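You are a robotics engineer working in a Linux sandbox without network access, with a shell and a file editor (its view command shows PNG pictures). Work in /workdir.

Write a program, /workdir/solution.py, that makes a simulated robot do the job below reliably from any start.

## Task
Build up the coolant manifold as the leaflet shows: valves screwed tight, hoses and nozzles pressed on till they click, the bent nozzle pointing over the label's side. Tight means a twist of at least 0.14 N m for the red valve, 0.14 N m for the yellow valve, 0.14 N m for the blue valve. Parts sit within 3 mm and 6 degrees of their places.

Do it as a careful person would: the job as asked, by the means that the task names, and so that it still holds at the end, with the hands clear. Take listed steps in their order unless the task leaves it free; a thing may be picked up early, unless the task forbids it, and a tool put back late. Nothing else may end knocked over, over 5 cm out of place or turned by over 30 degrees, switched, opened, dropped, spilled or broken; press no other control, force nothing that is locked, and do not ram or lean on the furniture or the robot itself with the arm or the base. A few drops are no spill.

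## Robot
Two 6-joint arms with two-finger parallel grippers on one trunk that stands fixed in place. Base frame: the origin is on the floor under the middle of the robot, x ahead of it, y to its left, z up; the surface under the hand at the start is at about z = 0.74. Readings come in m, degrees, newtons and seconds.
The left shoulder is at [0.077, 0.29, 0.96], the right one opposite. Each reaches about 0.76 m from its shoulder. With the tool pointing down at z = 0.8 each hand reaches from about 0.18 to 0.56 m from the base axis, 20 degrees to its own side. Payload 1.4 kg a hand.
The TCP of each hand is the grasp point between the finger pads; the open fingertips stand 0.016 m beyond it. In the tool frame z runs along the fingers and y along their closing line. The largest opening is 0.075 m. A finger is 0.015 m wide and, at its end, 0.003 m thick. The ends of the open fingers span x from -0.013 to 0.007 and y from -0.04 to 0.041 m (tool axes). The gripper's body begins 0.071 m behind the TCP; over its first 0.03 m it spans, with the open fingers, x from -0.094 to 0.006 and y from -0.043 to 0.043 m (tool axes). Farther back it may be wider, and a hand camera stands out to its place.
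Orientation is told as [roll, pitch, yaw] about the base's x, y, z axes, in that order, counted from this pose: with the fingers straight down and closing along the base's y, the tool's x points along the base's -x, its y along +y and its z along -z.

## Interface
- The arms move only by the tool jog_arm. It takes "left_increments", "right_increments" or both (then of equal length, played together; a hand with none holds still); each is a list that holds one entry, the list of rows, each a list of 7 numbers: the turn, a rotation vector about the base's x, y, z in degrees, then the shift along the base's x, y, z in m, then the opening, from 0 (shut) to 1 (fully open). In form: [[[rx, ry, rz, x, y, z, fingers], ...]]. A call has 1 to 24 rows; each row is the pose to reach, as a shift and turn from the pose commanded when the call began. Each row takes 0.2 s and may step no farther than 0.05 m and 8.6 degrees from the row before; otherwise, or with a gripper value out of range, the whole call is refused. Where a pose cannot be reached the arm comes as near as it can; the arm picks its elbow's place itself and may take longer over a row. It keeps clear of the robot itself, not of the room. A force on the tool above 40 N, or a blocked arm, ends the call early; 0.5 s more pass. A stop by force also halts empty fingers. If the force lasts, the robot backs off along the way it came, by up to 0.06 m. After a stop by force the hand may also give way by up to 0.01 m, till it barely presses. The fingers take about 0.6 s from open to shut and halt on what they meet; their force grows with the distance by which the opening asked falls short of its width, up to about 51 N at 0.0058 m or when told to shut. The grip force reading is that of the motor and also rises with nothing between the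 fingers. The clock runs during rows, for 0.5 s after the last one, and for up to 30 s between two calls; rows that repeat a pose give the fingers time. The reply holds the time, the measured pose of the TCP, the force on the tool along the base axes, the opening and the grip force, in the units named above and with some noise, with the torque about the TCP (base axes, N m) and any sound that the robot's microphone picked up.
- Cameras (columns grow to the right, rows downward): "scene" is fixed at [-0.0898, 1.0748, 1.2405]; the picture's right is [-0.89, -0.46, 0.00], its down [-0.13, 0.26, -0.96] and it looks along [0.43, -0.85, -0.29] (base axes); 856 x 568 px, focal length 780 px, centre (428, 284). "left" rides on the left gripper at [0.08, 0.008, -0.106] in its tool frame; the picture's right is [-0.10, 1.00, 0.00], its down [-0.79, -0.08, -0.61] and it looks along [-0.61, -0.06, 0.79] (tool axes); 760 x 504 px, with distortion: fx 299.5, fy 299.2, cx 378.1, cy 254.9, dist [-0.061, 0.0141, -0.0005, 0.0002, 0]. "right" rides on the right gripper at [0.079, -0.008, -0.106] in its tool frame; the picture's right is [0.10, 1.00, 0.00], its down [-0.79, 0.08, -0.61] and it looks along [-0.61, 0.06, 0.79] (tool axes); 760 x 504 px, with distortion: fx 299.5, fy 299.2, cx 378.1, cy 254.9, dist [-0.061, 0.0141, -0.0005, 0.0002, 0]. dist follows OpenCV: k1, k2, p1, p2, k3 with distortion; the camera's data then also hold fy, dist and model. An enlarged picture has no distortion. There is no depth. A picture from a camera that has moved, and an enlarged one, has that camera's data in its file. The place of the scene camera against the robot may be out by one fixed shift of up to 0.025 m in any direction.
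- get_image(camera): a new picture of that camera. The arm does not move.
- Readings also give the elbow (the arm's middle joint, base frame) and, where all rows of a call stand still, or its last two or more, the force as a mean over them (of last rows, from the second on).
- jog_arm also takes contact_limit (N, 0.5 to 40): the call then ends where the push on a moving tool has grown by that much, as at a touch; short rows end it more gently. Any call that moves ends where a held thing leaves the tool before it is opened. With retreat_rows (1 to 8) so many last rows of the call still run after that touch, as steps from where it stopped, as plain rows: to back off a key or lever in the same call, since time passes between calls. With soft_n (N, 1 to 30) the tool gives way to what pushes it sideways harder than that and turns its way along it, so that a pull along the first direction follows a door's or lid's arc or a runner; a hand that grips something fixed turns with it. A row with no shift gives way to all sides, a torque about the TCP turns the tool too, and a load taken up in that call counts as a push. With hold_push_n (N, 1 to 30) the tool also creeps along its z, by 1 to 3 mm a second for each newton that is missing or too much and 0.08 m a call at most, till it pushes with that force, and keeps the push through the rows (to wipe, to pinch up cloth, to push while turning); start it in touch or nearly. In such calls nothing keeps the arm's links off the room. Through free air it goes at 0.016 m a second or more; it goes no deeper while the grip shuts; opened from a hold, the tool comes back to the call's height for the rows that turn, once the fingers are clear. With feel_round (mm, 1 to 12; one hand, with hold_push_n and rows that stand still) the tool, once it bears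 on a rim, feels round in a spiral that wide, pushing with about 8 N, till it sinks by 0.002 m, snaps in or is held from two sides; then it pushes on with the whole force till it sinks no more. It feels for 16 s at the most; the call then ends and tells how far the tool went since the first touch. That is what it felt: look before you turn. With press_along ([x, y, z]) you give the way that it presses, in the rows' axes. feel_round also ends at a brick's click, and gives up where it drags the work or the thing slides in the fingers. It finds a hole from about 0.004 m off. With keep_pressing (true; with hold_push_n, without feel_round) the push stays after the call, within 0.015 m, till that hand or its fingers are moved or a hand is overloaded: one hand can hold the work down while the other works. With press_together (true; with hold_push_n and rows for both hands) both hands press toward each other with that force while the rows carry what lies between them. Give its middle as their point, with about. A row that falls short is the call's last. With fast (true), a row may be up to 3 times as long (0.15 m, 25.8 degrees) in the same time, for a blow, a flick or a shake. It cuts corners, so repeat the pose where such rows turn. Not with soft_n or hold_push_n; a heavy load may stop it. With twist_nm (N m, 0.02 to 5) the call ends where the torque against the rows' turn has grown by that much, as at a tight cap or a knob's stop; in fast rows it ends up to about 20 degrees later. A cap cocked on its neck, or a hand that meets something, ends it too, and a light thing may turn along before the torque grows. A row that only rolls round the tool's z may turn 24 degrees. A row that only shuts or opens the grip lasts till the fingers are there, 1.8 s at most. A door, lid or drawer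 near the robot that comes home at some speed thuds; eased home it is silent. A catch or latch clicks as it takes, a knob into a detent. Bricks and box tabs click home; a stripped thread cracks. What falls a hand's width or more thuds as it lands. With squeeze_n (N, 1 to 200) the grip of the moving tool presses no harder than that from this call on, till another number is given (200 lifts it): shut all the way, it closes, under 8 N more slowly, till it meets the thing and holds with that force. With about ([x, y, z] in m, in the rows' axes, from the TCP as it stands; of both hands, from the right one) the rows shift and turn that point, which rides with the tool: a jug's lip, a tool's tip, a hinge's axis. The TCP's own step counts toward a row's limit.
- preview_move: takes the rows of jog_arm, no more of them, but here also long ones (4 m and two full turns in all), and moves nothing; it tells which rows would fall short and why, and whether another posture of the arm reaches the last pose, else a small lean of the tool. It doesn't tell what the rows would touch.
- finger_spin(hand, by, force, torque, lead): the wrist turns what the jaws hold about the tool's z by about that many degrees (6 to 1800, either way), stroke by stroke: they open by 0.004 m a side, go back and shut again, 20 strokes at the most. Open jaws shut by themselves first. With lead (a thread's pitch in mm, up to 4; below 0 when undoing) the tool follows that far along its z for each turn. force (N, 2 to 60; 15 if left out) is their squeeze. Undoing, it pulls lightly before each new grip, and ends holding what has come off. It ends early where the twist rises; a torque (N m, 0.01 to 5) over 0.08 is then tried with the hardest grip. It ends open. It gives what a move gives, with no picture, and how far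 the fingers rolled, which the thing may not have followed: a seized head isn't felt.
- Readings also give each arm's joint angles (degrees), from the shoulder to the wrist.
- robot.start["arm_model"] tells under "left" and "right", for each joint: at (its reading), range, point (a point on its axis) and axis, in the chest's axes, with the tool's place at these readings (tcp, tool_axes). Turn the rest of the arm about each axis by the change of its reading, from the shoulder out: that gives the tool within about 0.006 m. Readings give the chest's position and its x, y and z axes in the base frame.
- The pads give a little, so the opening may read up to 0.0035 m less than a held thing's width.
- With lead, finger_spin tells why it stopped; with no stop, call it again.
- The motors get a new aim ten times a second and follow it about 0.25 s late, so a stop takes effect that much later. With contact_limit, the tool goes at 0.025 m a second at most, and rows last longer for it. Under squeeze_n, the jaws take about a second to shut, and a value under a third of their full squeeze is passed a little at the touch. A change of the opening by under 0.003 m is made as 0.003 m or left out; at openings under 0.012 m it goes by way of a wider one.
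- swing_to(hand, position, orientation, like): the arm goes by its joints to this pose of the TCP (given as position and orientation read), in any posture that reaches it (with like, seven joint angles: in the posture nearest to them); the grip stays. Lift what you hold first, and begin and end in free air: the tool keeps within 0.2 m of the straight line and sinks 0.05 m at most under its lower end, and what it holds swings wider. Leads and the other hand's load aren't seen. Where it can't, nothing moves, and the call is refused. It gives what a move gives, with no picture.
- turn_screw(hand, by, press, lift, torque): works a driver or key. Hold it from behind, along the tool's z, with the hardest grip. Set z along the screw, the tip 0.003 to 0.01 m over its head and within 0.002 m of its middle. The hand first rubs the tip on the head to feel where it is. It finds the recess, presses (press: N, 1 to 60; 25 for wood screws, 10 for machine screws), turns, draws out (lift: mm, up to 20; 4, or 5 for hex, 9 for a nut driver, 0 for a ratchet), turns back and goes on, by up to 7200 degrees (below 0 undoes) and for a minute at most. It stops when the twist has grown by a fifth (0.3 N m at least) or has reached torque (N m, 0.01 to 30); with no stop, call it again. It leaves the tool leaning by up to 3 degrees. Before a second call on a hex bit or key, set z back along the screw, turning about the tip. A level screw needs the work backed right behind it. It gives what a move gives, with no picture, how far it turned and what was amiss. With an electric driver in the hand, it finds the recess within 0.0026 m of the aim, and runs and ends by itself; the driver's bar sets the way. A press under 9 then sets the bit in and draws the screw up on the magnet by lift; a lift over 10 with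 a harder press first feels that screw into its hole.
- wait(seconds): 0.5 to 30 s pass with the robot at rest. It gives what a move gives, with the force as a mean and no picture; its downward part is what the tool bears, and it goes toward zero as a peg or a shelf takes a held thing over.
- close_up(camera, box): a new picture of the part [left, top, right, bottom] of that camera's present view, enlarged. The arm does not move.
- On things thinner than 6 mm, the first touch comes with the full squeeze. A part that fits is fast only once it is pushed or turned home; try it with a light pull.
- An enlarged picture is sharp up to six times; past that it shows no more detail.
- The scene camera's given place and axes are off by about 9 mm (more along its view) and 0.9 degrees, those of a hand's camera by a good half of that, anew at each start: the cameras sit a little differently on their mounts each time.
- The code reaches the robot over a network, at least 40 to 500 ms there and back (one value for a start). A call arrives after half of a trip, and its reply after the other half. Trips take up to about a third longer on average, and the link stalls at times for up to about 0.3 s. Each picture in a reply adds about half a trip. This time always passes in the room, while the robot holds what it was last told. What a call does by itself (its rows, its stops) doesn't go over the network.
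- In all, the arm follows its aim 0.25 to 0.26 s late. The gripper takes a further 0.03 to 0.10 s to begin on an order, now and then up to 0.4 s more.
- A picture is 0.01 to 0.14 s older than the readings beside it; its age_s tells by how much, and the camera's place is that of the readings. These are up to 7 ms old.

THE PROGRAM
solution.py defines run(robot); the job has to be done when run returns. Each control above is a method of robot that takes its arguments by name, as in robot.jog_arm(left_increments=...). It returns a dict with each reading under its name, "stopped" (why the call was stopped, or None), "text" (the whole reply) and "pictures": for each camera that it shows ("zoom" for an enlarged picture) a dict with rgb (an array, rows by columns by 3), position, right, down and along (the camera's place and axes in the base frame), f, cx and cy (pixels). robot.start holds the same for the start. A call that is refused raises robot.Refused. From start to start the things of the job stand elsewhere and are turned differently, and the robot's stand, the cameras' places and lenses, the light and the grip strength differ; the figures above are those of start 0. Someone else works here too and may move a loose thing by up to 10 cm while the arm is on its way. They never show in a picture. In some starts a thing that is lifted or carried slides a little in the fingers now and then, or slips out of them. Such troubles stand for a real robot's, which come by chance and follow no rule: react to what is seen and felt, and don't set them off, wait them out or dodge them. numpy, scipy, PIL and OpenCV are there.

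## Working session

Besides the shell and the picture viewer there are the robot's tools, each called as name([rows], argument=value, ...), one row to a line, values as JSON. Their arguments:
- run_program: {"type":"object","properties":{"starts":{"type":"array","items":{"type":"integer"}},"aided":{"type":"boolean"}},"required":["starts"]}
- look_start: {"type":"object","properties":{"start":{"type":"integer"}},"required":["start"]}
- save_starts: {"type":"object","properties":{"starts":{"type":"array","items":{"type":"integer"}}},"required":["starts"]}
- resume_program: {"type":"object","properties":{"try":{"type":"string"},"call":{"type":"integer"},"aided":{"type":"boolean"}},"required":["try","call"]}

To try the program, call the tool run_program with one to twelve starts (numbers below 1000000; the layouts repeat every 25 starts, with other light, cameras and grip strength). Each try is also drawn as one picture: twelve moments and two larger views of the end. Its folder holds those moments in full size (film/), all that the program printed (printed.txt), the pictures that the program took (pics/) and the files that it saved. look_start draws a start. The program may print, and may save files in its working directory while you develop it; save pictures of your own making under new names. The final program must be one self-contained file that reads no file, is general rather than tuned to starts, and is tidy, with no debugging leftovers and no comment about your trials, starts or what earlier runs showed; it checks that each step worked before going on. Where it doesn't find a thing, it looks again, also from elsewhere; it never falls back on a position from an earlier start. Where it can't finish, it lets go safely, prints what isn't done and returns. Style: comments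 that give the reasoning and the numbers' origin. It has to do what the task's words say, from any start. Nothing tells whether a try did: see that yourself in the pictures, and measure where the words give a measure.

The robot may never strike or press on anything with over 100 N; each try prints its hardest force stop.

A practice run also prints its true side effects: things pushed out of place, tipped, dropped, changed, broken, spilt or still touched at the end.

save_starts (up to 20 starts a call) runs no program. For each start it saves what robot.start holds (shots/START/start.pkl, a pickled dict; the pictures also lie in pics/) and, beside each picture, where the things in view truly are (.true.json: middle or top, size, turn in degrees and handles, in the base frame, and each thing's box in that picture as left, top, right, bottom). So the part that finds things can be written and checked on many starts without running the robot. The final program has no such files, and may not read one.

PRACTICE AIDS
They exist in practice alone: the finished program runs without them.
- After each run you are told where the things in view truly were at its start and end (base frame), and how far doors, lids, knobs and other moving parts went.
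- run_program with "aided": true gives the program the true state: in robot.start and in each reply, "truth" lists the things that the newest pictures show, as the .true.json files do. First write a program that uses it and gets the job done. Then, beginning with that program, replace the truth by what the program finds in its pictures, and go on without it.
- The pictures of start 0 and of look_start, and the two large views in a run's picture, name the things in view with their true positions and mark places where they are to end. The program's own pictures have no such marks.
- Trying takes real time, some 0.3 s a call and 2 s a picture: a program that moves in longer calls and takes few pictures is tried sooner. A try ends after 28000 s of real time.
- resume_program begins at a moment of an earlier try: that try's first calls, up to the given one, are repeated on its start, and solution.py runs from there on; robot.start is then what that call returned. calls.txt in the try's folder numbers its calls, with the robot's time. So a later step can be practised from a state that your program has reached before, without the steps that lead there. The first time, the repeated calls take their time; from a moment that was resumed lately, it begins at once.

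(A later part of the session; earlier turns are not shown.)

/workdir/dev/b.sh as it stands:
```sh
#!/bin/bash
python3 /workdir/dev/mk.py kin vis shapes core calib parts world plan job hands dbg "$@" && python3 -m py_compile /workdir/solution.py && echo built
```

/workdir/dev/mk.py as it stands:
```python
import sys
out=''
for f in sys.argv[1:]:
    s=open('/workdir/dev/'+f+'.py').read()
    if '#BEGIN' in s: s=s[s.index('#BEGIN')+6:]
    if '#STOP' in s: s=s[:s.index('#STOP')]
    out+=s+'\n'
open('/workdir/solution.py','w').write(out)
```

```bash
cd /workdir/dev; cat job.py
```

```text
from plan import *
#BEGIN
RING_POINTS = np.vstack([points for points, _ in RINGS])


class Trouble(Exception):
    """A step did not work; the job goes on from what is then seen and felt."""


class Eyes:
    """Moving the arms about the bench, and measuring with their cameras."""

    def __init__(self, robot):
        self.latest = dict(robot.start)
        self.arms = []
        self.arms += [Arm(robot, hand, self.latest, self.arms) for hand in SIDE]
        self.calibration = Calibration(self.arms)
        self.world = World(self.calibration)
        self.last_seen, self.lost, self.fast = {}, set(KINDS), set()

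    def route(self, arm, q):
        balls = [padded(hand_balls(gap)) for gap in {arm.gap, arm.gap if arm.load else arm.opening * 0.075}]
        return self.world.route(arm, q, np.vstack(balls + ([balls_of(arm.load, arm.hold)] if arm.load else [])))

    def park(self, arm):
        home = PARK * [SIDE[arm.hand], 1, 1, 1, 1, 1]
        if np.abs(arm.q - home).max() > 12:
            arm.follow(self.route(arm, home) if self.calibration.place is not None else [home])

    def travel(self, arm, q, hold=2):
        """Go to these joint angles round all that is known to be in the way, with the other arm parked."""
        self.park(self.arms[arm is self.arms[0]])
        q = np.clip(q, LIMITS[:, 0] + 2 + np.maximum(arm.errors[:6], 0), LIMITS[:, 1] - 2 + np.minimum(arm.errors[:6], 0))
        for limit in (1.5, 2.5, 5):
            arm.follow(self.route(arm, q), hold=hold)
            self.check_load(arm)
            if np.abs(arm.q - q).max() < limit:
                return
            note('travel missed', arm.q - q)
            arm.anchored = False
        raise Trouble('the %s arm does not get through' % arm.hand)

    def check_load(self, arm):
        if arm.load and arm.gap < 0.003:
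            kind, arm.load = arm.load, None
            self.last_seen[kind] = arm.tool[:3, 3]
            self.lose(kind, 'is not in the fingers')

    def lose(self, kind, how):
        """The part has to be sought; till it is found, its old place still counts as taken."""
        self.lost.add(kind)
        self.fast.discard(kind)
        raise Trouble('the %s %s' % (kind.name, how))

    def calibrate(self, arm):
        """Five enlarged pictures of the rings, from postures as unlike each other as can be."""
        rng, n = np.random.default_rng(0), 4000
        R = (turned(UP, rng.uniform(-80, 80, n)) @ turned([1.0, 0, 0], rng.uniform(-35, 35, n))
             @ turned([0, -1.0, 0], rng.uniform(-10, 60, n)) @ DOWN)
        camera = self.world.manifold[:3, 3] + 0.035 * UP - (R @ unit([-0.25, 0, 1])) * rng.uniform(0.24, 0.34, (n, 1))
        T = pose(R, camera - R @ arm.mount[:3, 3])
        q, margin = arm.ik(T)
        q = q[(margin > 12) & (q[:, 2] > 45) & (T[:, 2, 3] > 0.93) & (camera[:, 2] > 0.92) & (T[:, 0, 3] > 0.27)]
        used = [sighting[0] for sighting in self.calibration.sightings[arm]] + [arm.q]
        for _ in range(5):
            used.append(q[np.linalg.norm(q[:, None] - np.array(used), axis=2).min(1).argmax()])
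        for q in sorted(used[-5:], key=lambda q: q[5]):
            arm.follow([q], hold=3)
            view = arm.look(apply(self.world.manifold, RING_POINTS), 0.03 if len(self.calibration.sightings[arm]) < 3 else 0.015)
            rings = find_rings(view)
            if rings:
                self.calibration.add(view, *rings)

    def survey(self):
        """Each arm looks over its half of the bench and measures its own errors; then the parts and all else are mapped."""
        views = []
        self.park(self.arms[0])
        for arm in self.arms:
            self.park(self.arms[arm is self.arms[0]])
            own = []
            for T in viewpoints(arm):
                arm.follow([ik(arm.hand, T)[0]], hold=3)
                own.append(arm.look())
                rings = find_rings(own[-1])
                if rings:
                    self.calibration.add(own[-1], *rings)
            arm.tips = find_tips(own)
            if self.calibration.place is None:
                raise Trouble('the manifold was not found')
            self.calibrate(arm)
            views += own
        self.take_stock(views)

    def fixed_mask(self, view, pixels=2):
        return grown(silhouette(view, self.world.fixed_body(), inv(view.camera) @ self.world.manifold), pixels)

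    def note_place(self, kind, T):
        """Enter where a part is: standing on its seat, or loose."""
        world, own = self.world, inv(self.world.manifold) @ T
        for places in (world.loose, world.placed):
            places.pop(kind, None)
        if np.linalg.norm(own[:3, 3] - resting(kind)[:3, 3]) < 0.009 and own[2, 2] > 0.9:
            world.placed[kind] = resting(kind, turn_of(own))
        else:
            world.loose[kind] = T
        self.last_seen[kind] = apply(T, kind.middle)
        self.lost.discard(kind)

    def take_stock(self, views):
        for kind, seen in find_parts([(view, view.hidden | self.fixed_mask(view)) for view in views], KINDS).items():
            self.note_place(kind, seen.pose)
        for view in views:
            known = self.fixed_mask(view, 0)
            for kind, T in self.world.loose.items():
                known |= silhouette(view, kind.body, inv(view.camera) @ T)
            self.world.clutter.add(view, grown(known, 3) | grown(view.hidden, 3))

    def search(self, kind):
        """Look for a part that is not where it was, first near that place and then all over the bench."""
        spot, views = self.last_seen.setdefault(kind, self.world.manifold[:3, 3]), []
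        alike = [other for other in KINDS if other.colour == kind.colour and other not in self.world.built]
        seats = {kind: [self.world.manifold @ resting(kind, turn) for turn in range(0, 1 if kind.round else 360, 30)]}
        for arm in sorted(self.arms, key=lambda arm: -SIDE[arm.hand] * spot[1]):
            arm.opening = 1.0
            poses = [shifted(T, 0.03 * UP) for T in viewpoints(arm)]
            for T in sorted(poses, key=lambda T: -unit(apply(inv(T @ arm.mount), spot)) @ unit([0, -0.25, 1])):
                self.travel(arm, arm.ik(T)[0], hold=3)
                view = arm.look()
                views.append((view, view.hidden | self.fixed_mask(view)))
                show('search', view, [], views[-1][1])
                seen = find_parts(views, alike, seats).get(kind) if len(views) > 1 else None
                if seen and seen.good and all(np.linalg.norm(apply(T, other.middle) - seen.middle) > 0.018 or len(views) > 8
                                              for other, T in self.world.loose.items() if other not in self.lost):
                    note('found', kind.name, 1000 * seen.middle, 1000 * (seen.middle - spot), np.round([seen.cover, seen.edges, seen.support], 2))
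                    self.note_place(kind, seen.pose)
                    return self.world.clutter.forget(apply(seen.pose, kind.points))
        raise Trouble('the %s is nowhere to be seen' % kind.name)

    def sight(self, arm, kind):
        """Measure a loose part in an enlarged picture of where it should be."""
        T = self.world.loose[kind]
        view = arm.look(apply(T, kind.points), 0.018)
        hidden = view.hidden | self.fixed_mask(view)
        middle = apply(inv(view.camera) @ T, kind.middle)
        starts = inv(view.camera) @ T, Patch(view, middle, hidden).slide(kind, T, 10)[1]
        seen = max((refine(kind, view, X, hidden, degrees=[4, 4, 10], metres=[0.005, 0.005, 0.0025], first=5) for X in starts),
                   key=lambda seen: seen.merit)
        if min(seen.cover, seen.edges) < 0.7 or not kind.round:
            note('doubt', np.round([seen.cover, seen.edges, seen.visible], 2))
            others = identify(view, view.project(middle), [kind], hidden) + [refine(kind, view, seen.X, hidden, degrees=12, first=5)]
            seen = max([seen] + others, key=lambda seen: seen.merit)
        show('sight', view, [(kind.body, seen.X)], hidden)
        note('sight', kind.name, seen.good, np.round([seen.cover, seen.edges, seen.visible], 2), np.round(1000 * (seen.middle - apply(T, kind.middle)), 1), 'tilt', round(np.degrees(np.arccos(seen.pose[2, 2]))), 'z', round(1000 * seen.middle[2], 1))
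        if not seen.good:
            self.lose(kind, 'is not where it was')
        self.note_place(kind, seen.pose)

    def feel(self, arm, view, hidden=0, again=False):
        """Measure how the part sits in the fingers, which hold its axis in the plane midway between them. The first
        picture, over the plain bench, is the surest; later ones only follow a slide or a turn between the pads."""
        kind, H = arm.load, arm.hold
        if not again:
            H = pose(Rotation.align_vectors([H[:3, 2] * [1, 0, 1]], [H[:3, 2]])[0].as_matrix() @ H[:3, :3], H[:3, 3] * [1, 0, 1])
        across, pad, zero = H[1, :3], apply(inv(H), [PAD, 0, 0.004]), np.zeros(3)
        depth = np.cross(across, UP)
        # Its freedoms, per degree and mm: a turn between the pads, about its axis and out of their plane; three shifts.
        ways = np.array([np.radians(np.r_[axis, np.cross(pad, axis)]) for axis in (across, UP, depth)]
                        + [np.r_[zero, axis] / 1000 for axis in (UP, depth, across)])
        wide, narrow = np.array([[5, 6, 1, 3, 3, 0.7], [1.5, 0.5, 0.03, 2, 0.15, 0.02]]) * [1, 0.01 if kind.round else 1, 1, 1, 1, 1]
        hidden = silhouette(view, gripper(view.gap, 0.5), inv(arm.mount)) | hidden
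        best = None
        for swing, slide, sigma in [(0, 0, narrow)] * again + [(*start, wide) for start in ((0, 0), (-12, 0), (12, 0), (0, -6), (0, 6), (-25, 0), (25, 0))]:
            X = nudge(inv(arm.mount) @ H, swing * ways[0] + slide * ways[3])
            tried = fit([(view, hidden)], kind.body, X, (ways.T * sigma ** 2) @ ways, reaches(view, X, 4, 3))
            best = tried if best is None or tried[2] > best[2] + (0.25 if again else 0.08) else best
            if best[2] > (0.4 if again else 0.8):
                break
        X, covariance, share = best
        show('held', view, [(kind.body, X)], hidden)
        note('held', kind.name, round(share, 2), np.round(np.linalg.solve(ways.T, departure(H, arm.mount @ X)), 1), 'gap', arm.gap)
        if share > 0.4:
            arm.hold = arm.mount @ X
        elif not again:
            raise Trouble('the %s sits oddly in the fingers' % kind.name)

    def locate(self, view, M, kind, hidden):
        """The manifold's pose as this picture shows it round the part's seat, starting from M."""
        centre = seat_of(kind)
        X = inv(view.camera) @ M @ centre
        body = placed([piece for piece in self.world.fixed_body() if piece[1]], inv(centre))
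        start = Patch(view, X[:3, 3], hidden).match(body, X, 6)[1]
        tries = [fit([(view, hidden)], body, first, spread(0.8, 0.003), reaches(view, X, 3), X) for first in (X, start)]
        X1, covariance, share = max(tries, key=lambda tried: tried[2])
        show('seat', view, [(body, X1)], hidden)
        note('  seat', round(share, 2), np.round(1000 * departure(X, X1), 1), np.round(1000 * np.sqrt(np.diag(covariance))[3:], 1))
        return view.camera @ X1 @ inv(centre) if share > 0.4 else M

    def aim(self, arm, M, apart=True):
        """One enlarged picture of the held part and of what it goes onto, so that the arm's errors cancel between them."""
        kind = arm.load
        target = apply(M @ seat_of(kind), lathe([(-25, 16), (10, 16)], 8))
        view = arm.look(np.vstack([target, apply(arm.tool @ arm.hold, kind.points)]), 0.008)
        if apart:
            self.feel(arm, view, grown(silhouette(view, self.world.fixed_body(), inv(view.camera) @ M), 5), again=True)
        return self.locate(view, M, kind, grown(view.hidden | silhouette(view, kind.body, inv(arm.mount) @ arm.hold), 3))

    def gauge(self, arm, kind, M):
        """Measure a part that stands on its seat, not yet fast; returns the manifold's pose as this arm sees it."""
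        guess = self.world.placed[kind]
        view = arm.look(np.vstack([apply(M @ guess, kind.points), apply(M @ guess, lathe([(-20, 16)], 8))]), 0.008)
        whole = placed([piece for piece in self.world.fixed_body() if piece[1]], inv(guess)) + kind.body
        X = inv(view.camera) @ M @ guess
        X = Patch(view, X[:3, 3], view.hidden).match(whole, X, 6)[1]
        M = self.locate(view, view.camera @ X @ inv(guess), kind, grown(view.hidden | silhouette(view, kind.body, X), 5))
        X = inv(view.camera) @ M @ guess
        prior = spread([3, 3, 0.01 if kind.round else 12], [0.0015, 0.0015, 0.003])
        starts = [pose(p=dz * UP) for dz in (0, -0.002, 0.002)] if kind.round else about_z([0, -7, 7, -20, 20])
        X, _, share = max((fit([(view, view.hidden)], kind.body, X @ start, prior, reaches(view, X, 3)) for start in starts), key=lambda tried: tried[2])
        cover = Patch(view, X[:3, 3], view.hidden).judge(kind.body, X)[1]
        show('gauge', view, [(kind.body, X)], view.hidden)
        if share < 0.4 or cover < 0.3:
            note('gauge failed', share, cover)
            self.lose(kind, 'no longer stands on its seat')
        # Distances along the line of sight are the least sure, so the part is moved along it onto the seat's axis.
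        T, eye = inv(M) @ view.camera @ X, apply(inv(M), view.camera[:3, 3])
        sight, off = apply(T, kind.middle) - eye, T[:3, 3] - seat_of(kind)[:3, 3]
        T = self.world.placed[kind] = shifted(T, -sight * (off[:2] @ sight[:2]) / (sight[:2] @ sight[:2] + 0.02 ** 2))
        note('gauge', np.round([share, cover], 2), np.round(1000 * off, 1), np.round(1000 * (T[:3, 3] - seat_of(kind)[:3, 3]), 1), 'tilt', round(np.degrees(np.arccos(min(1, T[2, 2]))), 1), 'turn', round(turn_of(T), 1))
        return M


def reaches(view, X, *first):
    """How far (pixels) to seek edges in each round of a fit: these millimetres first, then ever less."""
    return [max(3, round(mm * view.f[0] / X[2, 3] / 1000)) for mm in (*first, 2, 1.2, 0.7, 0.4, 0)]


def turn_of(T):
    return np.degrees(np.arctan2(T[1, 0], T[0, 0]))


def viewpoints(arm):
    side = SIDE[arm.hand]
    return [tool_pose(np.multiply(p, [1, side, 1]), heading * side, lean) for p, heading, lean in SURVEY]
```

```bash
cd /workdir/dev; cat hands.py
```

```text
from job import *
#BEGIN
class Hands(Eyes):
    """The single steps of the work."""

    def pick(self, kind, plan):
        """Take a loose part by the grasp that plan gives, which is chosen anew after each close look at the part."""
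        choice = plan(self.world, self.arms, kind)
        arm = choice.arm
        for looks in range(4):
            T = self.world.loose[kind]
            tool = T @ choice.G
            over = shifted(tool, max(0.045, apply(T, kind.points)[:, 2].max() + 0.02 - lowest_corner(tool, choice.gap)) * UP)
            off = departure(arm.tool, over)
            if looks and np.linalg.norm(off[3:]) < 0.02 and np.linalg.norm(off[:3]) < 0.25:
                break
            arm.opening = min(1.0, (choice.gap + 0.025) / 0.075)
            self.travel(arm, arm.ik(over)[0], hold=3)
            self.sight(arm, kind)
            choice = plan(self.world, [arm], kind, arm.tool)
            if not choice:
                raise Trouble('the %s lies otherwise than it seemed to' % kind.name)
        else:
            raise Trouble('no steady grasp was found on the %s' % kind.name)
        note('pick', kind.name, arm.hand, 'cost', round(choice.cost, 1), 'gap', choice.gap, 'slant', round(np.degrees(np.arcsin(tool[2, 1]))), 'lean', round(np.degrees(np.arccos(-choice.G[2, 2]))), 'q', arm.ik(tool)[0].round())
        arm.opening, way = choice.gap / 0.075, way_in(tool)
        start = max(0.022, (over[2, 3] - tool[2, 3]) - 0.025)
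        for height, tolerance, tries in ((start, 0.002, 3), (0.008, 0.003, 1), (0.0, 0.0013, 2)):
            arm.settle(shifted(tool, height * way), tolerance=tolerance, tries=tries)
            note('  down', np.round(1000 * arm.miss(shifted(tool, height * way)), 1), self.latest['stopped'] or '', arm.force)
        arm.grip(0.0, rows=3, squeeze_n=200)
        note('  shut', arm.gap, choice.width, np.round(1000 * arm.miss(tool), 1), arm.force)
        hold = inv(arm.tool) @ T
        hold[1, 3] -= apply(hold, choice.G[2, 3] * UP)[1]
        if arm.gap < 0.003:
            arm.grip(choice.gap)
            arm.line(over)
            raise Trouble('the fingers missed the %s' % kind.name)
        arm.load, arm.hold = kind, hold
        del self.world.loose[kind]
        arm.line(shifted(arm.tool, 0.06 * UP), step=0.012, hold=2)
        self.check_load(arm)
        return arm

    def lay_aside(self, arm):
        """Lay the held part on a free place before the manifold, turned so that it can be taken for fitting."""
        kind = arm.load
        T = plan_laying(self.world, self.arms, arm, kind, arm.hold)
        if T is None:
            raise Trouble('there is no room to lay the %s down' % kind.name)
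        tool = T @ inv(arm.hold)
        note('lay', kind.name, 1000 * apply(T, kind.middle), 'heading', round(np.degrees(np.arctan2(T[1, 2], T[0, 2]))), 'q', arm.ik(tool)[0].round())
        self.travel(arm, arm.ik(shifted(tool, 0.035 * UP))[0], hold=1)
        for height in (0.012, 0.005, 0.001):
            arm.settle(shifted(tool, height * UP), tolerance=0.001, tries=1)
        note('  laid', np.round(1000 * arm.miss(tool), 1), arm.force)
        arm.relax()
        self.check_load(arm)
        self.note_place(kind, arm.tool @ arm.hold)
        arm.load = None
        arm.grip(arm.gap + 0.007, rows=2)
        arm.opening = min(1.0, (arm.gap + 0.010) / 0.075)
        arm.line(shifted(arm.tool, 0.045 * way_in(arm.tool)), step=0.012)

    def put(self, arm):
        """Set the held part into its port or onto its ball, see that it has gone in, and let it stand there."""
        kind = arm.load
        self.feel(arm, arm.look(apply(arm.tool @ arm.hold, kind.points), 0.008))
        cost, turn = fitting(self.world, arm, kind, inv(arm.hold)[None])
        note('put', kind.name, cost, turn)
        if not np.isfinite(cost[0]):
            raise Trouble('the %s cannot be fitted as it is held' % kind.name)
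        M, seat = self.world.manifold, seat_of(kind) @ about_z(turn[0])
        mouth, rest, arm.clicked = DEPTHS[kind.family], RESTS[kind.family], False

        def goal(height):
            return shifted(M @ seat @ inv(arm.hold), height * UP)

        def go(height, **options):
            arm.settle(goal(height), arm.hold[:3, 3], **options)
            self.check_load(arm)
            note('  at %.0f' % (1000 * height), 1000 * error(), arm.force, 'click' * arm.clicked)

        def error():
            return (arm.tool @ arm.hold - M @ seat)[:3, 3]

        self.travel(arm, arm.ik(goal(mouth + 0.028))[0], hold=1)
        go(mouth + 0.012, tolerance=0.003, tries=2)
        M, touched = self.aim(arm, M), False
        for _ in range(6):
            go(mouth + 0.004, tolerance=0.001, tries=3)
            M = self.aim(arm, M, apart=not touched)
            for _ in range(3):
                go(mouth + 0.0015, tolerance=0.0009, tries=2)
                if np.linalg.norm(error()[:2]) < 0.0012:
                    break
            for height in np.linspace(mouth, rest - 0.002, 4 if kind.family == 'hose' else 3)[1:]:
                go(height, tolerance=0.0005, tries=1)
            for force in (2, 4):
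                if error()[2] > rest + 0.0015:
                    press = arm.bearing(goal(rest), arm.hold[:3, 3])
                    arm.play([press(force)] * 2 + [press(0.5)], hold=1)
                    note('  nudged', force, 1000 * error(), arm.force, 'click' * arm.clicked)
            M = self.aim(arm, M, apart=False)
            off = error()
            note('  in?', 1000 * off)
            if arm.clicked or off[2] < rest + 0.0025 and np.linalg.norm(off[:2]) < 0.005:
                if kind.family == 'nozzle':
                    self.press(arm, M @ seat)
                return self.let_go(arm, M, kind.round)
            if off[2] < mouth - 0.001:
                # It has jammed part way, and the mouth's chamfer has led it to the middle: so that is where to aim.
                arm.hold = inv(arm.tool) @ shifted(arm.tool @ arm.hold, -np.clip(off, -0.003, 0.003) * [1, 1, 0])
                touched = True
            arm.line(shifted(arm.tool, (mouth + 0.005 - off[2]) * UP), hold=1)
        arm.line(shifted(arm.tool, 0.03 * UP))
        raise Trouble('the %s does not go onto its seat' % kind.name)

    def let_go(self, arm, M, judge=True):
        """Let go of a part on its seat. If it has clicked, and is then seen to sit and point right, it is done."""
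        kind, turn = arm.load, turn_of(inv(M) @ arm.tool @ arm.hold)
        if arm.clicked and kind.family != 'valve':
            self.fast.add(kind)
        self.world.placed[kind] = seat_of(kind) @ about_z(turn) if kind in self.fast else resting(kind, turn)
        self.last_seen[kind], arm.load = apply(arm.tool @ arm.hold, kind.middle), None
        arm.relax()
        arm.grip(TOP_GAP, rows=2)
        if judge and kind in self.fast:
            self.gauge(arm, kind, M)
            T = self.world.placed[kind]
            if (T - seat_of(kind))[2, 3] < 0.0018 and (kind.round or abs(off_turn(kind, turn_of(T))) < 2):
                self.world.built[kind] = seat_of(kind) @ about_z(turn_of(self.world.placed.pop(kind)))
                self.withdraw(arm)

    def withdraw(self, arm):
        arm.line(shifted(arm.tool, 0.055 * way_out(arm.tool)), step=0.012)

    def straddle(self, arm, kind, G, M):
        """Bring the open fingers round a standing part, to the grasp G; the part is measured on the way."""
        def goal():
            return M @ shifted(seat_of(kind), (self.world.placed[kind] - seat_of(kind))[2, 3] * UP) @ G

        off = departure(arm.tool, goal())
        if np.linalg.norm(off[3:]) > 0.03 or np.linalg.norm(off[:3]) > 0.6:
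            for other in self.arms:
                if np.linalg.norm((other.tool - goal())[:3, 3]) < 0.05:
                    self.withdraw(other)
            out = way_out(goal()) * (kind.length - G[2, 3] + 0.025)
            arm.opening = WIDE_GAP / 0.075
            self.travel(arm, arm.ik(shifted(goal(), out))[0], hold=3)
            M = self.gauge(arm, kind, M)
            arm.opening = TOP_GAP / 0.075
            arm.settle(shifted(goal(), 0.5 * out), tolerance=0.003, tries=2)
        arm.line(goal(), step=0.01, hold=2)
        return self.gauge(arm, kind, M)

    def nearest_arm(self, kind):
        place = apply(self.world.manifold, seat_of(kind)[:3, 3])
        return min(self.arms, key=lambda arm: np.linalg.norm(arm.tool[:3, 3] - place))

    def screw(self, kind):
        """Turn a valve down stroke by stroke, till the fingers slip on it under a twist well over the one asked for."""
        plan = plan_screwing(self.world, self.arms, kind, self.nearest_arm(kind))
        if not plan:
            raise Trouble('there is no room to turn the %s' % kind.name)
        arm, lean, first, last = plan
        note('screw', kind.name, arm.hand, lean, first, last)
        seat, heading = seat_of(kind), np.clip(turn_of(inv(self.world.manifold) @ arm.tool @ pose(DOWN)), last + 30, first - 30)
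        M = self.straddle(arm, kind, grasp(heading, lean, VALVE_HOLD, across=-0.006), self.world.manifold)
        gauged = heading

        def height():
            return (self.world.placed[kind] - seat)[2, 3]

        def sweep(to, below=0.0, **options):
            """Turn the hand about the valve to this heading; gives the twist that it meets there."""
            nonlocal heading
            headings = np.linspace(heading, to, 2 + int(abs(to - heading) / 7.8))[1:]
            tool = M @ seat @ grasp(headings, lean + 0 * headings, VALVE_HOLD + height() - below + 0 * headings, across=-0.006)
            heading = to if arm.follow(arm.ik(tool)[0], **options) else turn_of(inv(M) @ arm.tool @ pose(DOWN))
            return arm.twist((M @ seat)[:3, 3])

        def stroke(free, squeeze):
            """One stroke, pressing 1.5 mm down so that the thread takes; whether it ended tight. Slipping fingers walk off
            the valve, so within 1.2 mm of home the twist is read every 35 degrees. It has to be high twice running."""
            sweep(first, hold=1)
            arm.opening, high, options = 0.0, 0, dict(first=2, squeeze_n=squeeze)
            while heading > last + 5 and high < 2:
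                leg = min(heading - last, 15 if high else max(35, 360 * (height() - 0.0012) / PITCH))
                twist = sweep(heading - leg, 0.0015, hold=1, **options) - free
                note('  leg', round(leg), round(twist, 2), arm.gap, arm.force, 1000 * (arm.tool - M @ seat @ grasp(heading, lean, VALVE_HOLD + height(), across=-0.006))[:3, 3])
                if arm.gap < 0.012:
                    break
                high, options = high + 1 if twist > TIGHT else 0, {}
                self.world.placed[kind][2, 3] -= np.clip(height(), 0, PITCH * leg / 360)
            arm.grip(VALVE_GAP)
            return high == 2

        free = np.clip(sweep(heading - 25, hold=1), 0, 0.15)
        note('  free', round(free, 2))
        for squeeze in (38, 38, 45, 50, 50):
            tight = any(stroke(free, squeeze) for _ in range(2 + int(height() / PITCH * 360 / (first - last))))
            sweep(gauged, hold=2)
            M = self.gauge(arm, kind, M)
            if tight and height() < 0.0015:
                self.world.built[kind] = seat
                del self.world.placed[kind]
                return self.withdraw(arm)
            self.world.placed[kind][2, 3] = seat[2, 3] + np.clip(height(), 0, 0.006)
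        raise Trouble('the %s does not come tight' % kind.name)

    def press(self, arm, seat):
        """Press the held part down in ever harder pulses till it clicks. If it never does, a light pull tells whether
        it is fast all the same. A nozzle gives to a pull by some millimetres, so it gets a last push after that."""
        kind, point = arm.load, arm.hold[:3, 3]
        before = apply(arm.tool, point)
        press = arm.bearing(pose(arm.tool[:3, :3], arm.tool[:3, 3] + (seat[:3, 3] - before) * [1, 1, 0]), point)
        for force in (14, 18, 22, 26, 30)[kind.family == 'hose':]:
            arm.play([press(force)] * 3 + [press(1)])
            note('  pressed', force, 1000 * (apply(arm.tool, point) - before), arm.force, 'click' * arm.clicked, arm.gap)
            self.check_load(arm)
            if arm.clicked or kind in self.fast:
                return
            if seat[2, 3] - apply(arm.tool, point)[2] > 0.008:
                break
        low = apply(arm.tool, point)[2]
        arm.play([press(0), press(-3), press(-6)], hold=2, step=0.02)
        note('  pulled', round(1000 * (apply(arm.tool, point)[2] - low), 1), arm.force, self.latest['stopped'] or '', arm.gap)
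        self.check_load(arm)
        if apply(arm.tool, point)[2] - low > 0.006:
            self.world.placed.pop(kind, None)
            arm.line(shifted(arm.tool, 0.02 * UP), hold=2)
            raise Trouble('the %s came off at a light pull' % kind.name)
        arm.play([press(0)] + [press(18)] * 3 + [press(1)])
        self.fast.add(kind)

    def press_from_above(self, kind):
        """Take a part that stands on its ball from above, turn it to point as it should, and press it home."""
        M, height = self.world.manifold, top_hold(kind)
        for _ in range(6):
            plan = plan_pressing(self.world, self.arms, kind, turn_of(self.world.placed[kind]), self.nearest_arm(kind))
            if not plan:
                break
            arm, lean, start, low, high = plan
            note('above', kind.name, arm.hand, lean, start, low, high)
            M = self.straddle(arm, kind, grasp(start, lean, height, 0.007), M)
            T = self.world.placed[kind]
            turn = 0.0 if kind.round else np.clip(-off_turn(kind, turn_of(T)), low - start, high - start)
            upright = M @ pose(p=T[:3, 3])
            arm.settle(upright @ grasp(start, lean, height, 0.007), tolerance=0.0012, tries=3)
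            arm.load, arm.hold, arm.clicked = kind, inv(arm.tool) @ upright @ about_z(turn_of(T)), False
            arm.grip(0.0, rows=3, squeeze_n=200)
            note('  shut', arm.gap, 'turn', round(turn, 1), 1000 * arm.miss(upright @ grasp(start, lean, height, 0.007)))
            self.check_load(arm)
            if abs(turn) > 1:
                tool = upright @ about_z(np.linspace(0, turn, 2 + int(abs(turn) / 7))[1:]) @ inv(upright) @ arm.tool
                arm.follow(arm.ik(shifted(tool, -0.001 * UP))[0], hold=2)
            if kind not in self.fast or (T - seat_of(kind))[2, 3] > 0.001:
                self.press(arm, M @ seat_of(kind))
            self.let_go(arm, M)
            if kind in self.world.built:
                return
        raise Trouble('the %s does not come to sit and point right' % kind.name)


TRIES = 10


class Job(Hands):
    """The order of the work, and what to do when a step fails."""

    def move_aside(self, kind):
        self.lay_aside(self.pick(kind, plan_any))

    def make_room(self, kind, place):
        """Move the loose part that lies nearest to this place, other than this kind."""
        distances = {other: np.linalg.norm(apply(T, other.middle) - place) for other, T in self.world.loose.items() if other is not kind}
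        for other in sorted(distances, key=distances.get):
            if distances[other] < 0.16 and plan_any(self.world, self.arms, other):
                return self.move_aside(other)
        raise Trouble('no hand can get at the %s' % kind.name)

    def pick_early(self):
        """Fetch, while that is still easy, one part that the parts fitted before it would put out of reach."""
        waiting = [kind for kind in KINDS if kind not in self.world.built]
        for n, kind in enumerate(waiting):
            if n and kind in self.world.loose:
                later = self.world.supposing(built={other: seat_of(other) for other in waiting[:n]})
                now, then = plan_any(self.world, self.arms, kind), plan_any(later, self.arms, kind)
                if now and (not then or then.cost > now.cost + 5):
                    note('early', kind.name, now.cost, then and then.cost)
                    self.move_aside(kind)
                    return True
        return False

    def advance(self, kind, tries):
        """One step toward having this part fast, from wherever it is now."""
        world = self.world
        for arm in self.arms:
            if arm.load:
                return self.lay_aside(arm)
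        if self.lost:
            return self.search(min(self.lost, key=KINDS.index))
        if kind in world.placed:
            return self.screw(kind) if kind.family == 'valve' else self.press_from_above(kind)
        if not tries and kind in (VALVES[0], HOSES[0], NOZZLES[0]):
            for _ in range(4):
                if not self.pick_early():
                    break
        direct, other = plan_direct(world, self.arms, kind), plan_any(world, self.arms, kind)
        note('next', kind.name, direct and round(direct.cost, 1), other and round(other.cost, 1))
        if direct and direct.cost < 20 + 8 * tries:
            self.put(self.pick(kind, plan_direct))
        elif not other:
            self.make_room(kind, self.last_seen[kind])
        elif not any(np.isfinite(lean_costs(world, arm, kind, HOLDS[kind.family][0] / 1000)[LEANS > kind.tilt - 40]).any() for arm in self.arms):
            self.make_room(kind, apply(world.manifold, seat_of(kind)[:3, 3]) - [0.08, 0, 0])
        else:
            self.move_aside(kind)

    def build(self):
        for kind in KINDS:
            for tries in range(TRIES):
                if kind in self.world.built:
                    break
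                try:
                    self.advance(kind, tries)
                except Trouble as trouble:
                    print('%s: %s' % (kind.name, trouble))
                    note('TROUBLE', trouble)
                checkpoint(self, '%03d' % STATE['n'])
            if kind not in self.world.built:
                raise Trouble('the %s could not be fitted' % kind.name)
```

```bash
cd /workdir/dev; ./b.sh y2; cat core.py
```

```text
built
from shapes import *
import itertools
#BEGIN
BAND = np.array([0.37, 0.42, 0.45, 1.15, 1.15, 0.9])
DRAG = np.array([0, 0.15, 0.125, 0, 0, 0])
BIAS = np.array([0, -0.025, -0.035, 0, -0.15, 0])
STIFFNESS = np.radians([80, 80, 80, 10, 10, 10])
SUBSETS = np.array(list(itertools.product((0, 1), repeat=6)), float)
PARK = np.array([35.0, 0.0, 100.0, 70.0, 0.0, 0.0])
APEX = np.array([0.0047, 0.0025, 0.016])


def rows_between(T0, poses):
    return np.concatenate([rotvec(poses[:, :3, :3] @ T0[:3, :3].T), poses[:, :3, 3] - T0[:3, 3]], 1)


def subdivide(hand, qs, step, turn):
    out = [qs[0]]
    for a, b in zip(qs[:-1], qs[1:]):
        n = 1
        while True:
            Q = a + np.linspace(0, 1, n + 1)[:, None] * (b - a)
            P = fk(hand, Q)[0]
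            over = max(np.linalg.norm(np.diff(P[:, :3, 3], axis=0), axis=1).max() / step,
                       np.linalg.norm(rotvec(P[1:, :3, :3] @ np.swapaxes(P[:-1, :3, :3], 1, 2)), axis=1).max() / turn)
            if over < 1:
                break
            n = max(n + 1, int(n * over))
        out += list(Q[1:])
    return np.array(out)


def between(T0, T1, step=0.01, turn=3.0):
    """Poses along the straight way from T0 to T1, without T0."""
    spin, shift = rotvec(T1[:3, :3] @ T0[:3, :3].T), T1[:3, 3] - T0[:3, 3]
    n = int(np.ceil(max(1, np.linalg.norm(shift) / step, np.linalg.norm(spin) / turn)))
    k = np.arange(1, n + 1)[:, None] / n
    return pose(rot(spin * k) @ T0[:3, :3], T0[:3, 3] + shift * k)


def camera_pose(data):
    u, _, v = np.linalg.svd(np.array([data['right'], data['down'], data['along']]).T)
    return pose(u @ v, data['position'])


class View(Picture):
    """A picture of a hand's camera, with the arm's state when it was taken."""

    def __init__(self, arm, data):
        super().__init__(data, arm.cast)
        self.arm, self.gap, self.way = arm, arm.gap, arm.way
        self.read = ik(arm.hand, camera_pose(data) @ inv(arm.read_mount))[0]

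    @property
    def tool(self):
        return true_tool(self.arm.hand, true_joints(self.read, self.way, self.arm.errors), self.arm.errors)

    @property
    def camera(self):
        return self.tool @ self.arm.mount

    @property
    def hidden(self):
        return silhouette(self, gripper(self.gap, 2.0 if self.arm.tips is not None else 5.0), inv(self.arm.mount))

    def onto(self, uv, z):
        """Where the rays through these pixels meet the level z."""
        C = self.camera
        d = self.ray(uv) @ C[:3, :3].T
        return C[:3, 3] + d * ((z - C[2, 3]) / np.minimum(d[..., 2], -0.02))[..., None]


ERROR_SPREAD = np.array([1.2, 1.2, 1.2, 4, 2, 3] + [0.6] * 3 + [4, 4, 6] + [18, 4, 8])
MASSES = (0.6, 1.0, 0.4, 0.9)
SAG = np.array([0, 0.06, 0.04, 0.2, 0.16, 0])
SLACK = np.array([0, 0, 0, 0.09, 0.13, 0])
PLAY = 0.09


def jacobian(q):
    """Axes and places of the six joints, and the places of the four links' weights."""
    T, elbow, wrist = fk('left', q)
    a = np.radians(q)
    out = np.stack([np.cos(a[..., 0]), np.sin(a[..., 0]), 0 * a[..., 0]], -1)
    across, pitch = np.cross(UP, out), a[..., 1:4].sum(-1, keepdims=True)
    shoulder = np.array([0.06, 0.3, 0.96]) + 0.02 * out
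    hand, centre = (T[..., :3, 3] + T[..., :3, :3] @ p for p in (WRIST_IN_TOOL, [-0.035, 0, -0.1]))
    axes = np.stack([UP + 0 * out, across, across, across, np.cos(pitch) * out - np.sin(pitch) * UP, T[..., :3, 2]], -2)
    places = np.stack([shoulder - 0.02 * out, shoulder, elbow, wrist, hand, hand], -2) - T[..., None, :3, 3]
    weights = np.stack([(shoulder + elbow) / 2, (elbow + wrist) / 2, (wrist + hand) / 2, centre], -2) - T[..., None, :3, 3]
    return axes, places, weights


def gravity(q):
    """The torque (N m) of the links' weight about each joint."""
    axes, places, weights = jacobian(q)
    arms = np.cross(weights[..., None, :, :] - places[..., None, :], -UP)
    carried = np.arange(4) >= np.array([0, 0, 1, 2, 3, 3])[:, None]
    return 9.81 * (np.einsum('...jkc,...jc->...jk', arms, axes) * carried * MASSES).sum(-1)


def yielding(q, lever):
    """For a newton pressed down at this offset from the TCP: the joints' give in degrees, and that point's in mm."""
    axes, places, _ = jacobian(q)
    torque = -np.cross(axes, lever[..., None, :] - places) @ UP
    return torque / STIFFNESS, 1000 * np.radians(torque ** 2 / STIFFNESS).sum(-1)


def true_joints(read, way, errors):
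    load = gravity(read)
    return read + errors[:6] + SAG * (load - [0, 4, 3, 0.5, 0, 0]) + SLACK * np.tanh(load / 0.1) - PLAY * way


def true_tool(hand, q, errors):
    return shifted(fk(hand, q)[0], errors[12:] / 1000)


def true_mount(read_mount, errors):
    return read_mount @ pose(rot(errors[6:9]), errors[9:12] / 1000)


class Arm:
    def __init__(self, robot, hand, latest, both):
        self.robot, self.hand, self.latest, self.both = robot, hand, latest, both
        first = robot.start['pictures'][hand]
        self.read_mount = inv(read_pose(robot.start, hand)) @ camera_pose(first)
        self.cast = colour_cast(first['rgb'])
        self.lens = Picture(first, self.cast)
        self.errors, self.tips = np.zeros(15), None
        self.opening, self.command, self.anchored, self.clicked = 1.0, self.read, False, False
        self.load = self.hold = None
        self.band, self.bias = BAND.copy(), np.zeros(6)

    def call(self, name, **arguments):
        """A stop, or a row out of reach, changes the commanded poses, which are then known only roughly."""
        reply = getattr(self.robot, name)(**arguments)
        self.latest.update(reply)
        self.clicked |= any(sound in str(reply.get('heard')) for sound in ('snap', 'click'))
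        if reply['stopped'] or 'out of reach' in reply['text']:
            note('STOP', reply['stopped'] or 'out of reach', self.read.round())
            for arm in self.both:
                arm.command, arm.anchored = arm.read, False
        return reply

    @property
    def read(self):
        return ik(self.hand, read_pose(self.latest, self.hand))[0]

    @property
    def q(self):
        return true_joints(self.read, self.way, self.errors)

    def friction(self, q):
        """The middle and the half width of the band within which the command moves without moving the joint."""
        load = gravity(q)
        return self.bias + BIAS * load, self.band + DRAG * np.abs(load)

    @property
    def way(self):
        read = self.read
        middle, band = self.friction(read)
        return np.clip((self.command - read - middle) / band, -1, 1)

    @property
    def tool(self):
        return self.fk(self.q)

    def fk(self, q):
        return true_tool(self.hand, q, self.errors)

    def ik(self, T):
        q, margin = ik(self.hand, shifted(T, -self.errors[12:] / 1000))
        read = q - self.errors[:6]
        return q, np.minimum(margin, np.minimum(read - LIMITS[:, 0], LIMITS[:, 1] - read).min(-1))

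    @property
    def mount(self):
        return true_mount(self.read_mount, self.errors)

    @property
    def gap(self):
        return self.latest[self.hand + '_finger_gap']

    @property
    def force(self):
        return np.array(self.latest[self.hand + '_force'])

    def anchor(self):
        """Rows count from the last command. Where that is in doubt, swing to the present pose, which is given outright."""
        if not self.anchored:
            q = self.read + self.friction(self.read)[0]
            T = fk(self.hand, q)[0]
            angles = Rotation.from_matrix(T[:3, :3] @ DOWN).as_euler('xyz', degrees=True)
            try:
                if not self.call('swing_to', hand=self.hand, position=T[:3, 3].tolist(), orientation=angles.tolist(),
                                 like=list(self.latest[self.hand + '_joint angles']))['stopped']:
                    self.command, self.anchored = q, True
            except self.robot.Refused as refusal:
                note('swing refused', refusal)

    def play(self, commands, step=0.045, turn=8.2, first=0, hold=0, **options):
        """Send a path of joint commands as rows; first and hold are rows that stand still before and after it.
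        Returns whether all rows ran as told."""
        self.anchor()
        commands = np.clip(commands, LIMITS[:, 0] + 0.5, LIMITS[:, 1] - 0.5)
        path = subdivide(self.hand, [self.command] + list(commands), step, turn)
        path = np.concatenate([path[:1]] * first + [path] + [path[-1:]] * hold)
        poses = fk(self.hand, path)[0]
        for k in range(0, len(poses) - 1, 24):
            rows = [[*map(float, row), float(self.opening)] for row in rows_between(poses[k], poses[k + 1:k + 25])]
            self.command = path[k + len(rows)]
            reply = self.call('jog_arm', **{self.hand + '_increments': [rows]}, **options)
            lag(self, path[k + len(rows)], reply)
            if reply['stopped'] or 'out of reach' in reply['text']:
                return False
        return True

    def follow(self, qs, **options):
        """Take the true joints through these angles; each command leads by the friction that it has to overcome."""
        self.anchor()
        start, read, way = self.q, self.read, self.way
        at, lead, commands = start, self.command - read, []
        for q in qs:
            moves = np.abs(q - at) > 0.03
            wanted = np.where(moves, np.sign(q - at), way)
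            middle, band = self.friction(q)
            anew = moves & ((wanted * way < 0.6) | (np.abs(q - start) > 3) | (np.abs(lead - middle) > 2 * band))
            lead, at, way = np.where(anew, middle + wanted * band, lead), np.where(moves, q, at), wanted
            commands.append(at - (true_joints(at - self.errors[:6], way, self.errors) - at + self.errors[:6]) + lead)
        done = self.play(commands, **options)
        miss = self.command - self.read - middle - way * band
        if done and self.anchored and options.get('hold') and np.abs(miss).max() < 1.2:
            miss = miss * (moves & (np.abs(at - start) > 1))
            self.bias, self.band = self.bias + 0.15 * miss, np.clip(self.band + 0.15 * way * miss, 0.4 * BAND, 1.8 * BAND)
        return done

    def line(self, T, step=0.02, turn=5.0, **options):
        return self.follow(self.ik(between(self.tool, T, step, turn))[0], **options)

    def nearest(self, T, point=np.zeros(3), give=0.05):
        """Joint angles that bring this point of the tool to where T has it. A joint that has to turn back lands
        0.22 degrees off, one that goes on 0.07, so joints stay still where a small turn of the tool does as well
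        (a turn counts as the way it makes at a lever of give)."""
        q, tool = self.q, self.tool
        axes, places, _ = jacobian(q)
        J = np.radians(np.c_[np.cross(axes, tool[:3, :3] @ point - places), give * axes]).T
        exact = self.ik(T)[0] - q
        moves = (np.linalg.pinv(J * SUBSETS[:, None]) @ (J @ exact)) * SUBSETS
        scatter = np.where(np.sign(moves) * self.way > 0.6, 0.07, 0.22) * SUBSETS
        cost = (((moves - exact) @ J.T) ** 2).sum(1) + scatter ** 2 @ (J ** 2).sum(0)
        return q + moves[cost.argmin()]

    def miss(self, T, point=np.zeros(3)):
        return apply(self.tool, point) - apply(T, point)

    def settle(self, T, point=np.zeros(3), tolerance=0.0008, tries=4, **options):
        """Go the short way to T, and on till the readings agree."""
        for _ in range(tries):
            q = self.nearest(T, point)
            turned = np.linalg.norm(departure(T, self.tool)[:3])
            if np.linalg.norm(self.miss(T, point)) < tolerance and turned < 0.03 or np.abs(q - self.q).max() < 0.03:
                break
            steps = 1 + int(np.linalg.norm(self.miss(T, point)) / 0.012)
            self.follow(np.linspace(self.q, q, steps + 1)[1:], hold=2, **options)

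    def bearing(self, T, point):
        """A function that gives the command under which this point of the tool, held at T, presses down with a force."""
        q = self.ik(T)[0]
        per_newton = yielding(q, T[:3, :3] @ point)[0]
        middle, band = self.friction(q)
        rest = q - (self.q - self.read) + middle
        return lambda force: rest + np.sign(per_newton * force) * band * np.minimum(1, np.abs(per_newton) / 0.1) + per_newton * force

    def relax(self):
        """Take back whatever the command presses with, so that the hand stays put when it lets go."""
        self.play([self.read + self.friction(self.read)[0]])

    def twist(self, point):
        """The torque that the tool meets about the vertical through this point."""
        return (np.array(self.latest[self.hand + '_torque']) + np.cross(self.tool[:3, 3] - point, self.force))[2]

    def grip(self, gap, rows=1, **options):
        self.opening = min(1.0, gap / 0.075)
        self.anchor()
        return self.play([self.command] * rows, **options)

    def look(self, points=None, border=0.01):
        """The whole picture, or an enlargement of the part of it that holds these points."""
        if points is None:
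            return View(self, self.call('get_image', camera=self.hand)['pictures'][self.hand])
        P = apply(inv(self.tool @ self.mount), points)
        depth = np.maximum(P[:, 2:], 0.02)
        uv, room = P[:, :2] / depth * self.lens.f + self.lens.centre, border / depth * self.lens.f
        low, high = (uv - room).min(0), (uv + room).max(0)
        half = self.lens.size / 2 * np.clip(((high - low) / self.lens.size).max(), 1 / 6, 1)
        middle = np.clip((low + high) / 2, half, self.lens.size - half)
        box = [int(v) for v in np.r_[middle - half, middle + half]]
        return View(self, self.call('close_up', camera=self.hand, box=box)['pictures']['zoom'])
```

resume_program(try="044_start11", call=503)

```text
start 11: the program ran to its end; ended at 1244 s after 207 calls; force stops 0; side effects: none; picture: runs/047_start11/film.png
truly, at the start (base frame, m): red valve middle [0.402, 0.259, 0.753], turned 76.0 degrees; long jointed hose middle [0.56, -0.505, 0.798], turned -58.0 degrees; jet nozzle middle [0.42, -0.053, 0.748], turned 58.0 degrees; yellow valve middle [0.559, 0.09, 0.753], turned -78.0 degrees; short jointed hose middle [0.364, -0.287, 0.751], turned 119.0 degrees; fan nozzle middle [0.276, -0.499, 0.749], turned 144.0 degrees; blue valve middle [0.62, 0.157, 0.753], turned 64.0 degrees; medium jointed hose middle [0.557, -0.264, 0.751], turned 159.0 degrees; bent nozzle middle [0.363, -0.192, 0.749], turned 76.0 degrees; valve block middle [0.47, 0.13, 0.748], turned -90.0 degrees; hose board middle [0.528, -0.454, 0.751], turned -58.0 degrees; scrap tray middle [0.46, 0.36, 0.754], turned -90.0 degrees
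truly, at the end (base frame, m): long jointed hose middle [0.48, -0.055, 0.868], turned 22.0 degrees; jet nozzle middle [0.48, -0.055, 0.924], turned -131.0 degrees; yellow valve middle [0.48, -0.13, 0.804], turned 162.0 degrees; short jointed hose middle [0.48, -0.13, 0.852], turned -162.0 degrees; fan nozzle middle [0.48, -0.13, 0.891], turned 90.0 degrees; blue valve middle [0.48, -0.205, 0.804], turned 153.0 degrees; medium jointed hose middle [0.48, -0.205, 0.86], turned -149.0 degrees; bent nozzle middle [0.474, -0.205, 0.904], turned -91.0 degrees; cone head middle [0.44, 0.52, 0.784], turned -90.0 degrees; scrap tray middle [0.46, 0.36, 0.754], turned -90.0 degrees; hose board middle [0.527, -0.454, 0.751], turned -58.0 degrees; rusty bearing middle [0.54, 0.53, 0.746], turned -90.0 degrees
jet nozzle: the jet nozzle no longer stands on its seat
bent nozzle: the bent nozzle is not in the fingers
bent nozzle: the bent nozzle is not in the fingers
```

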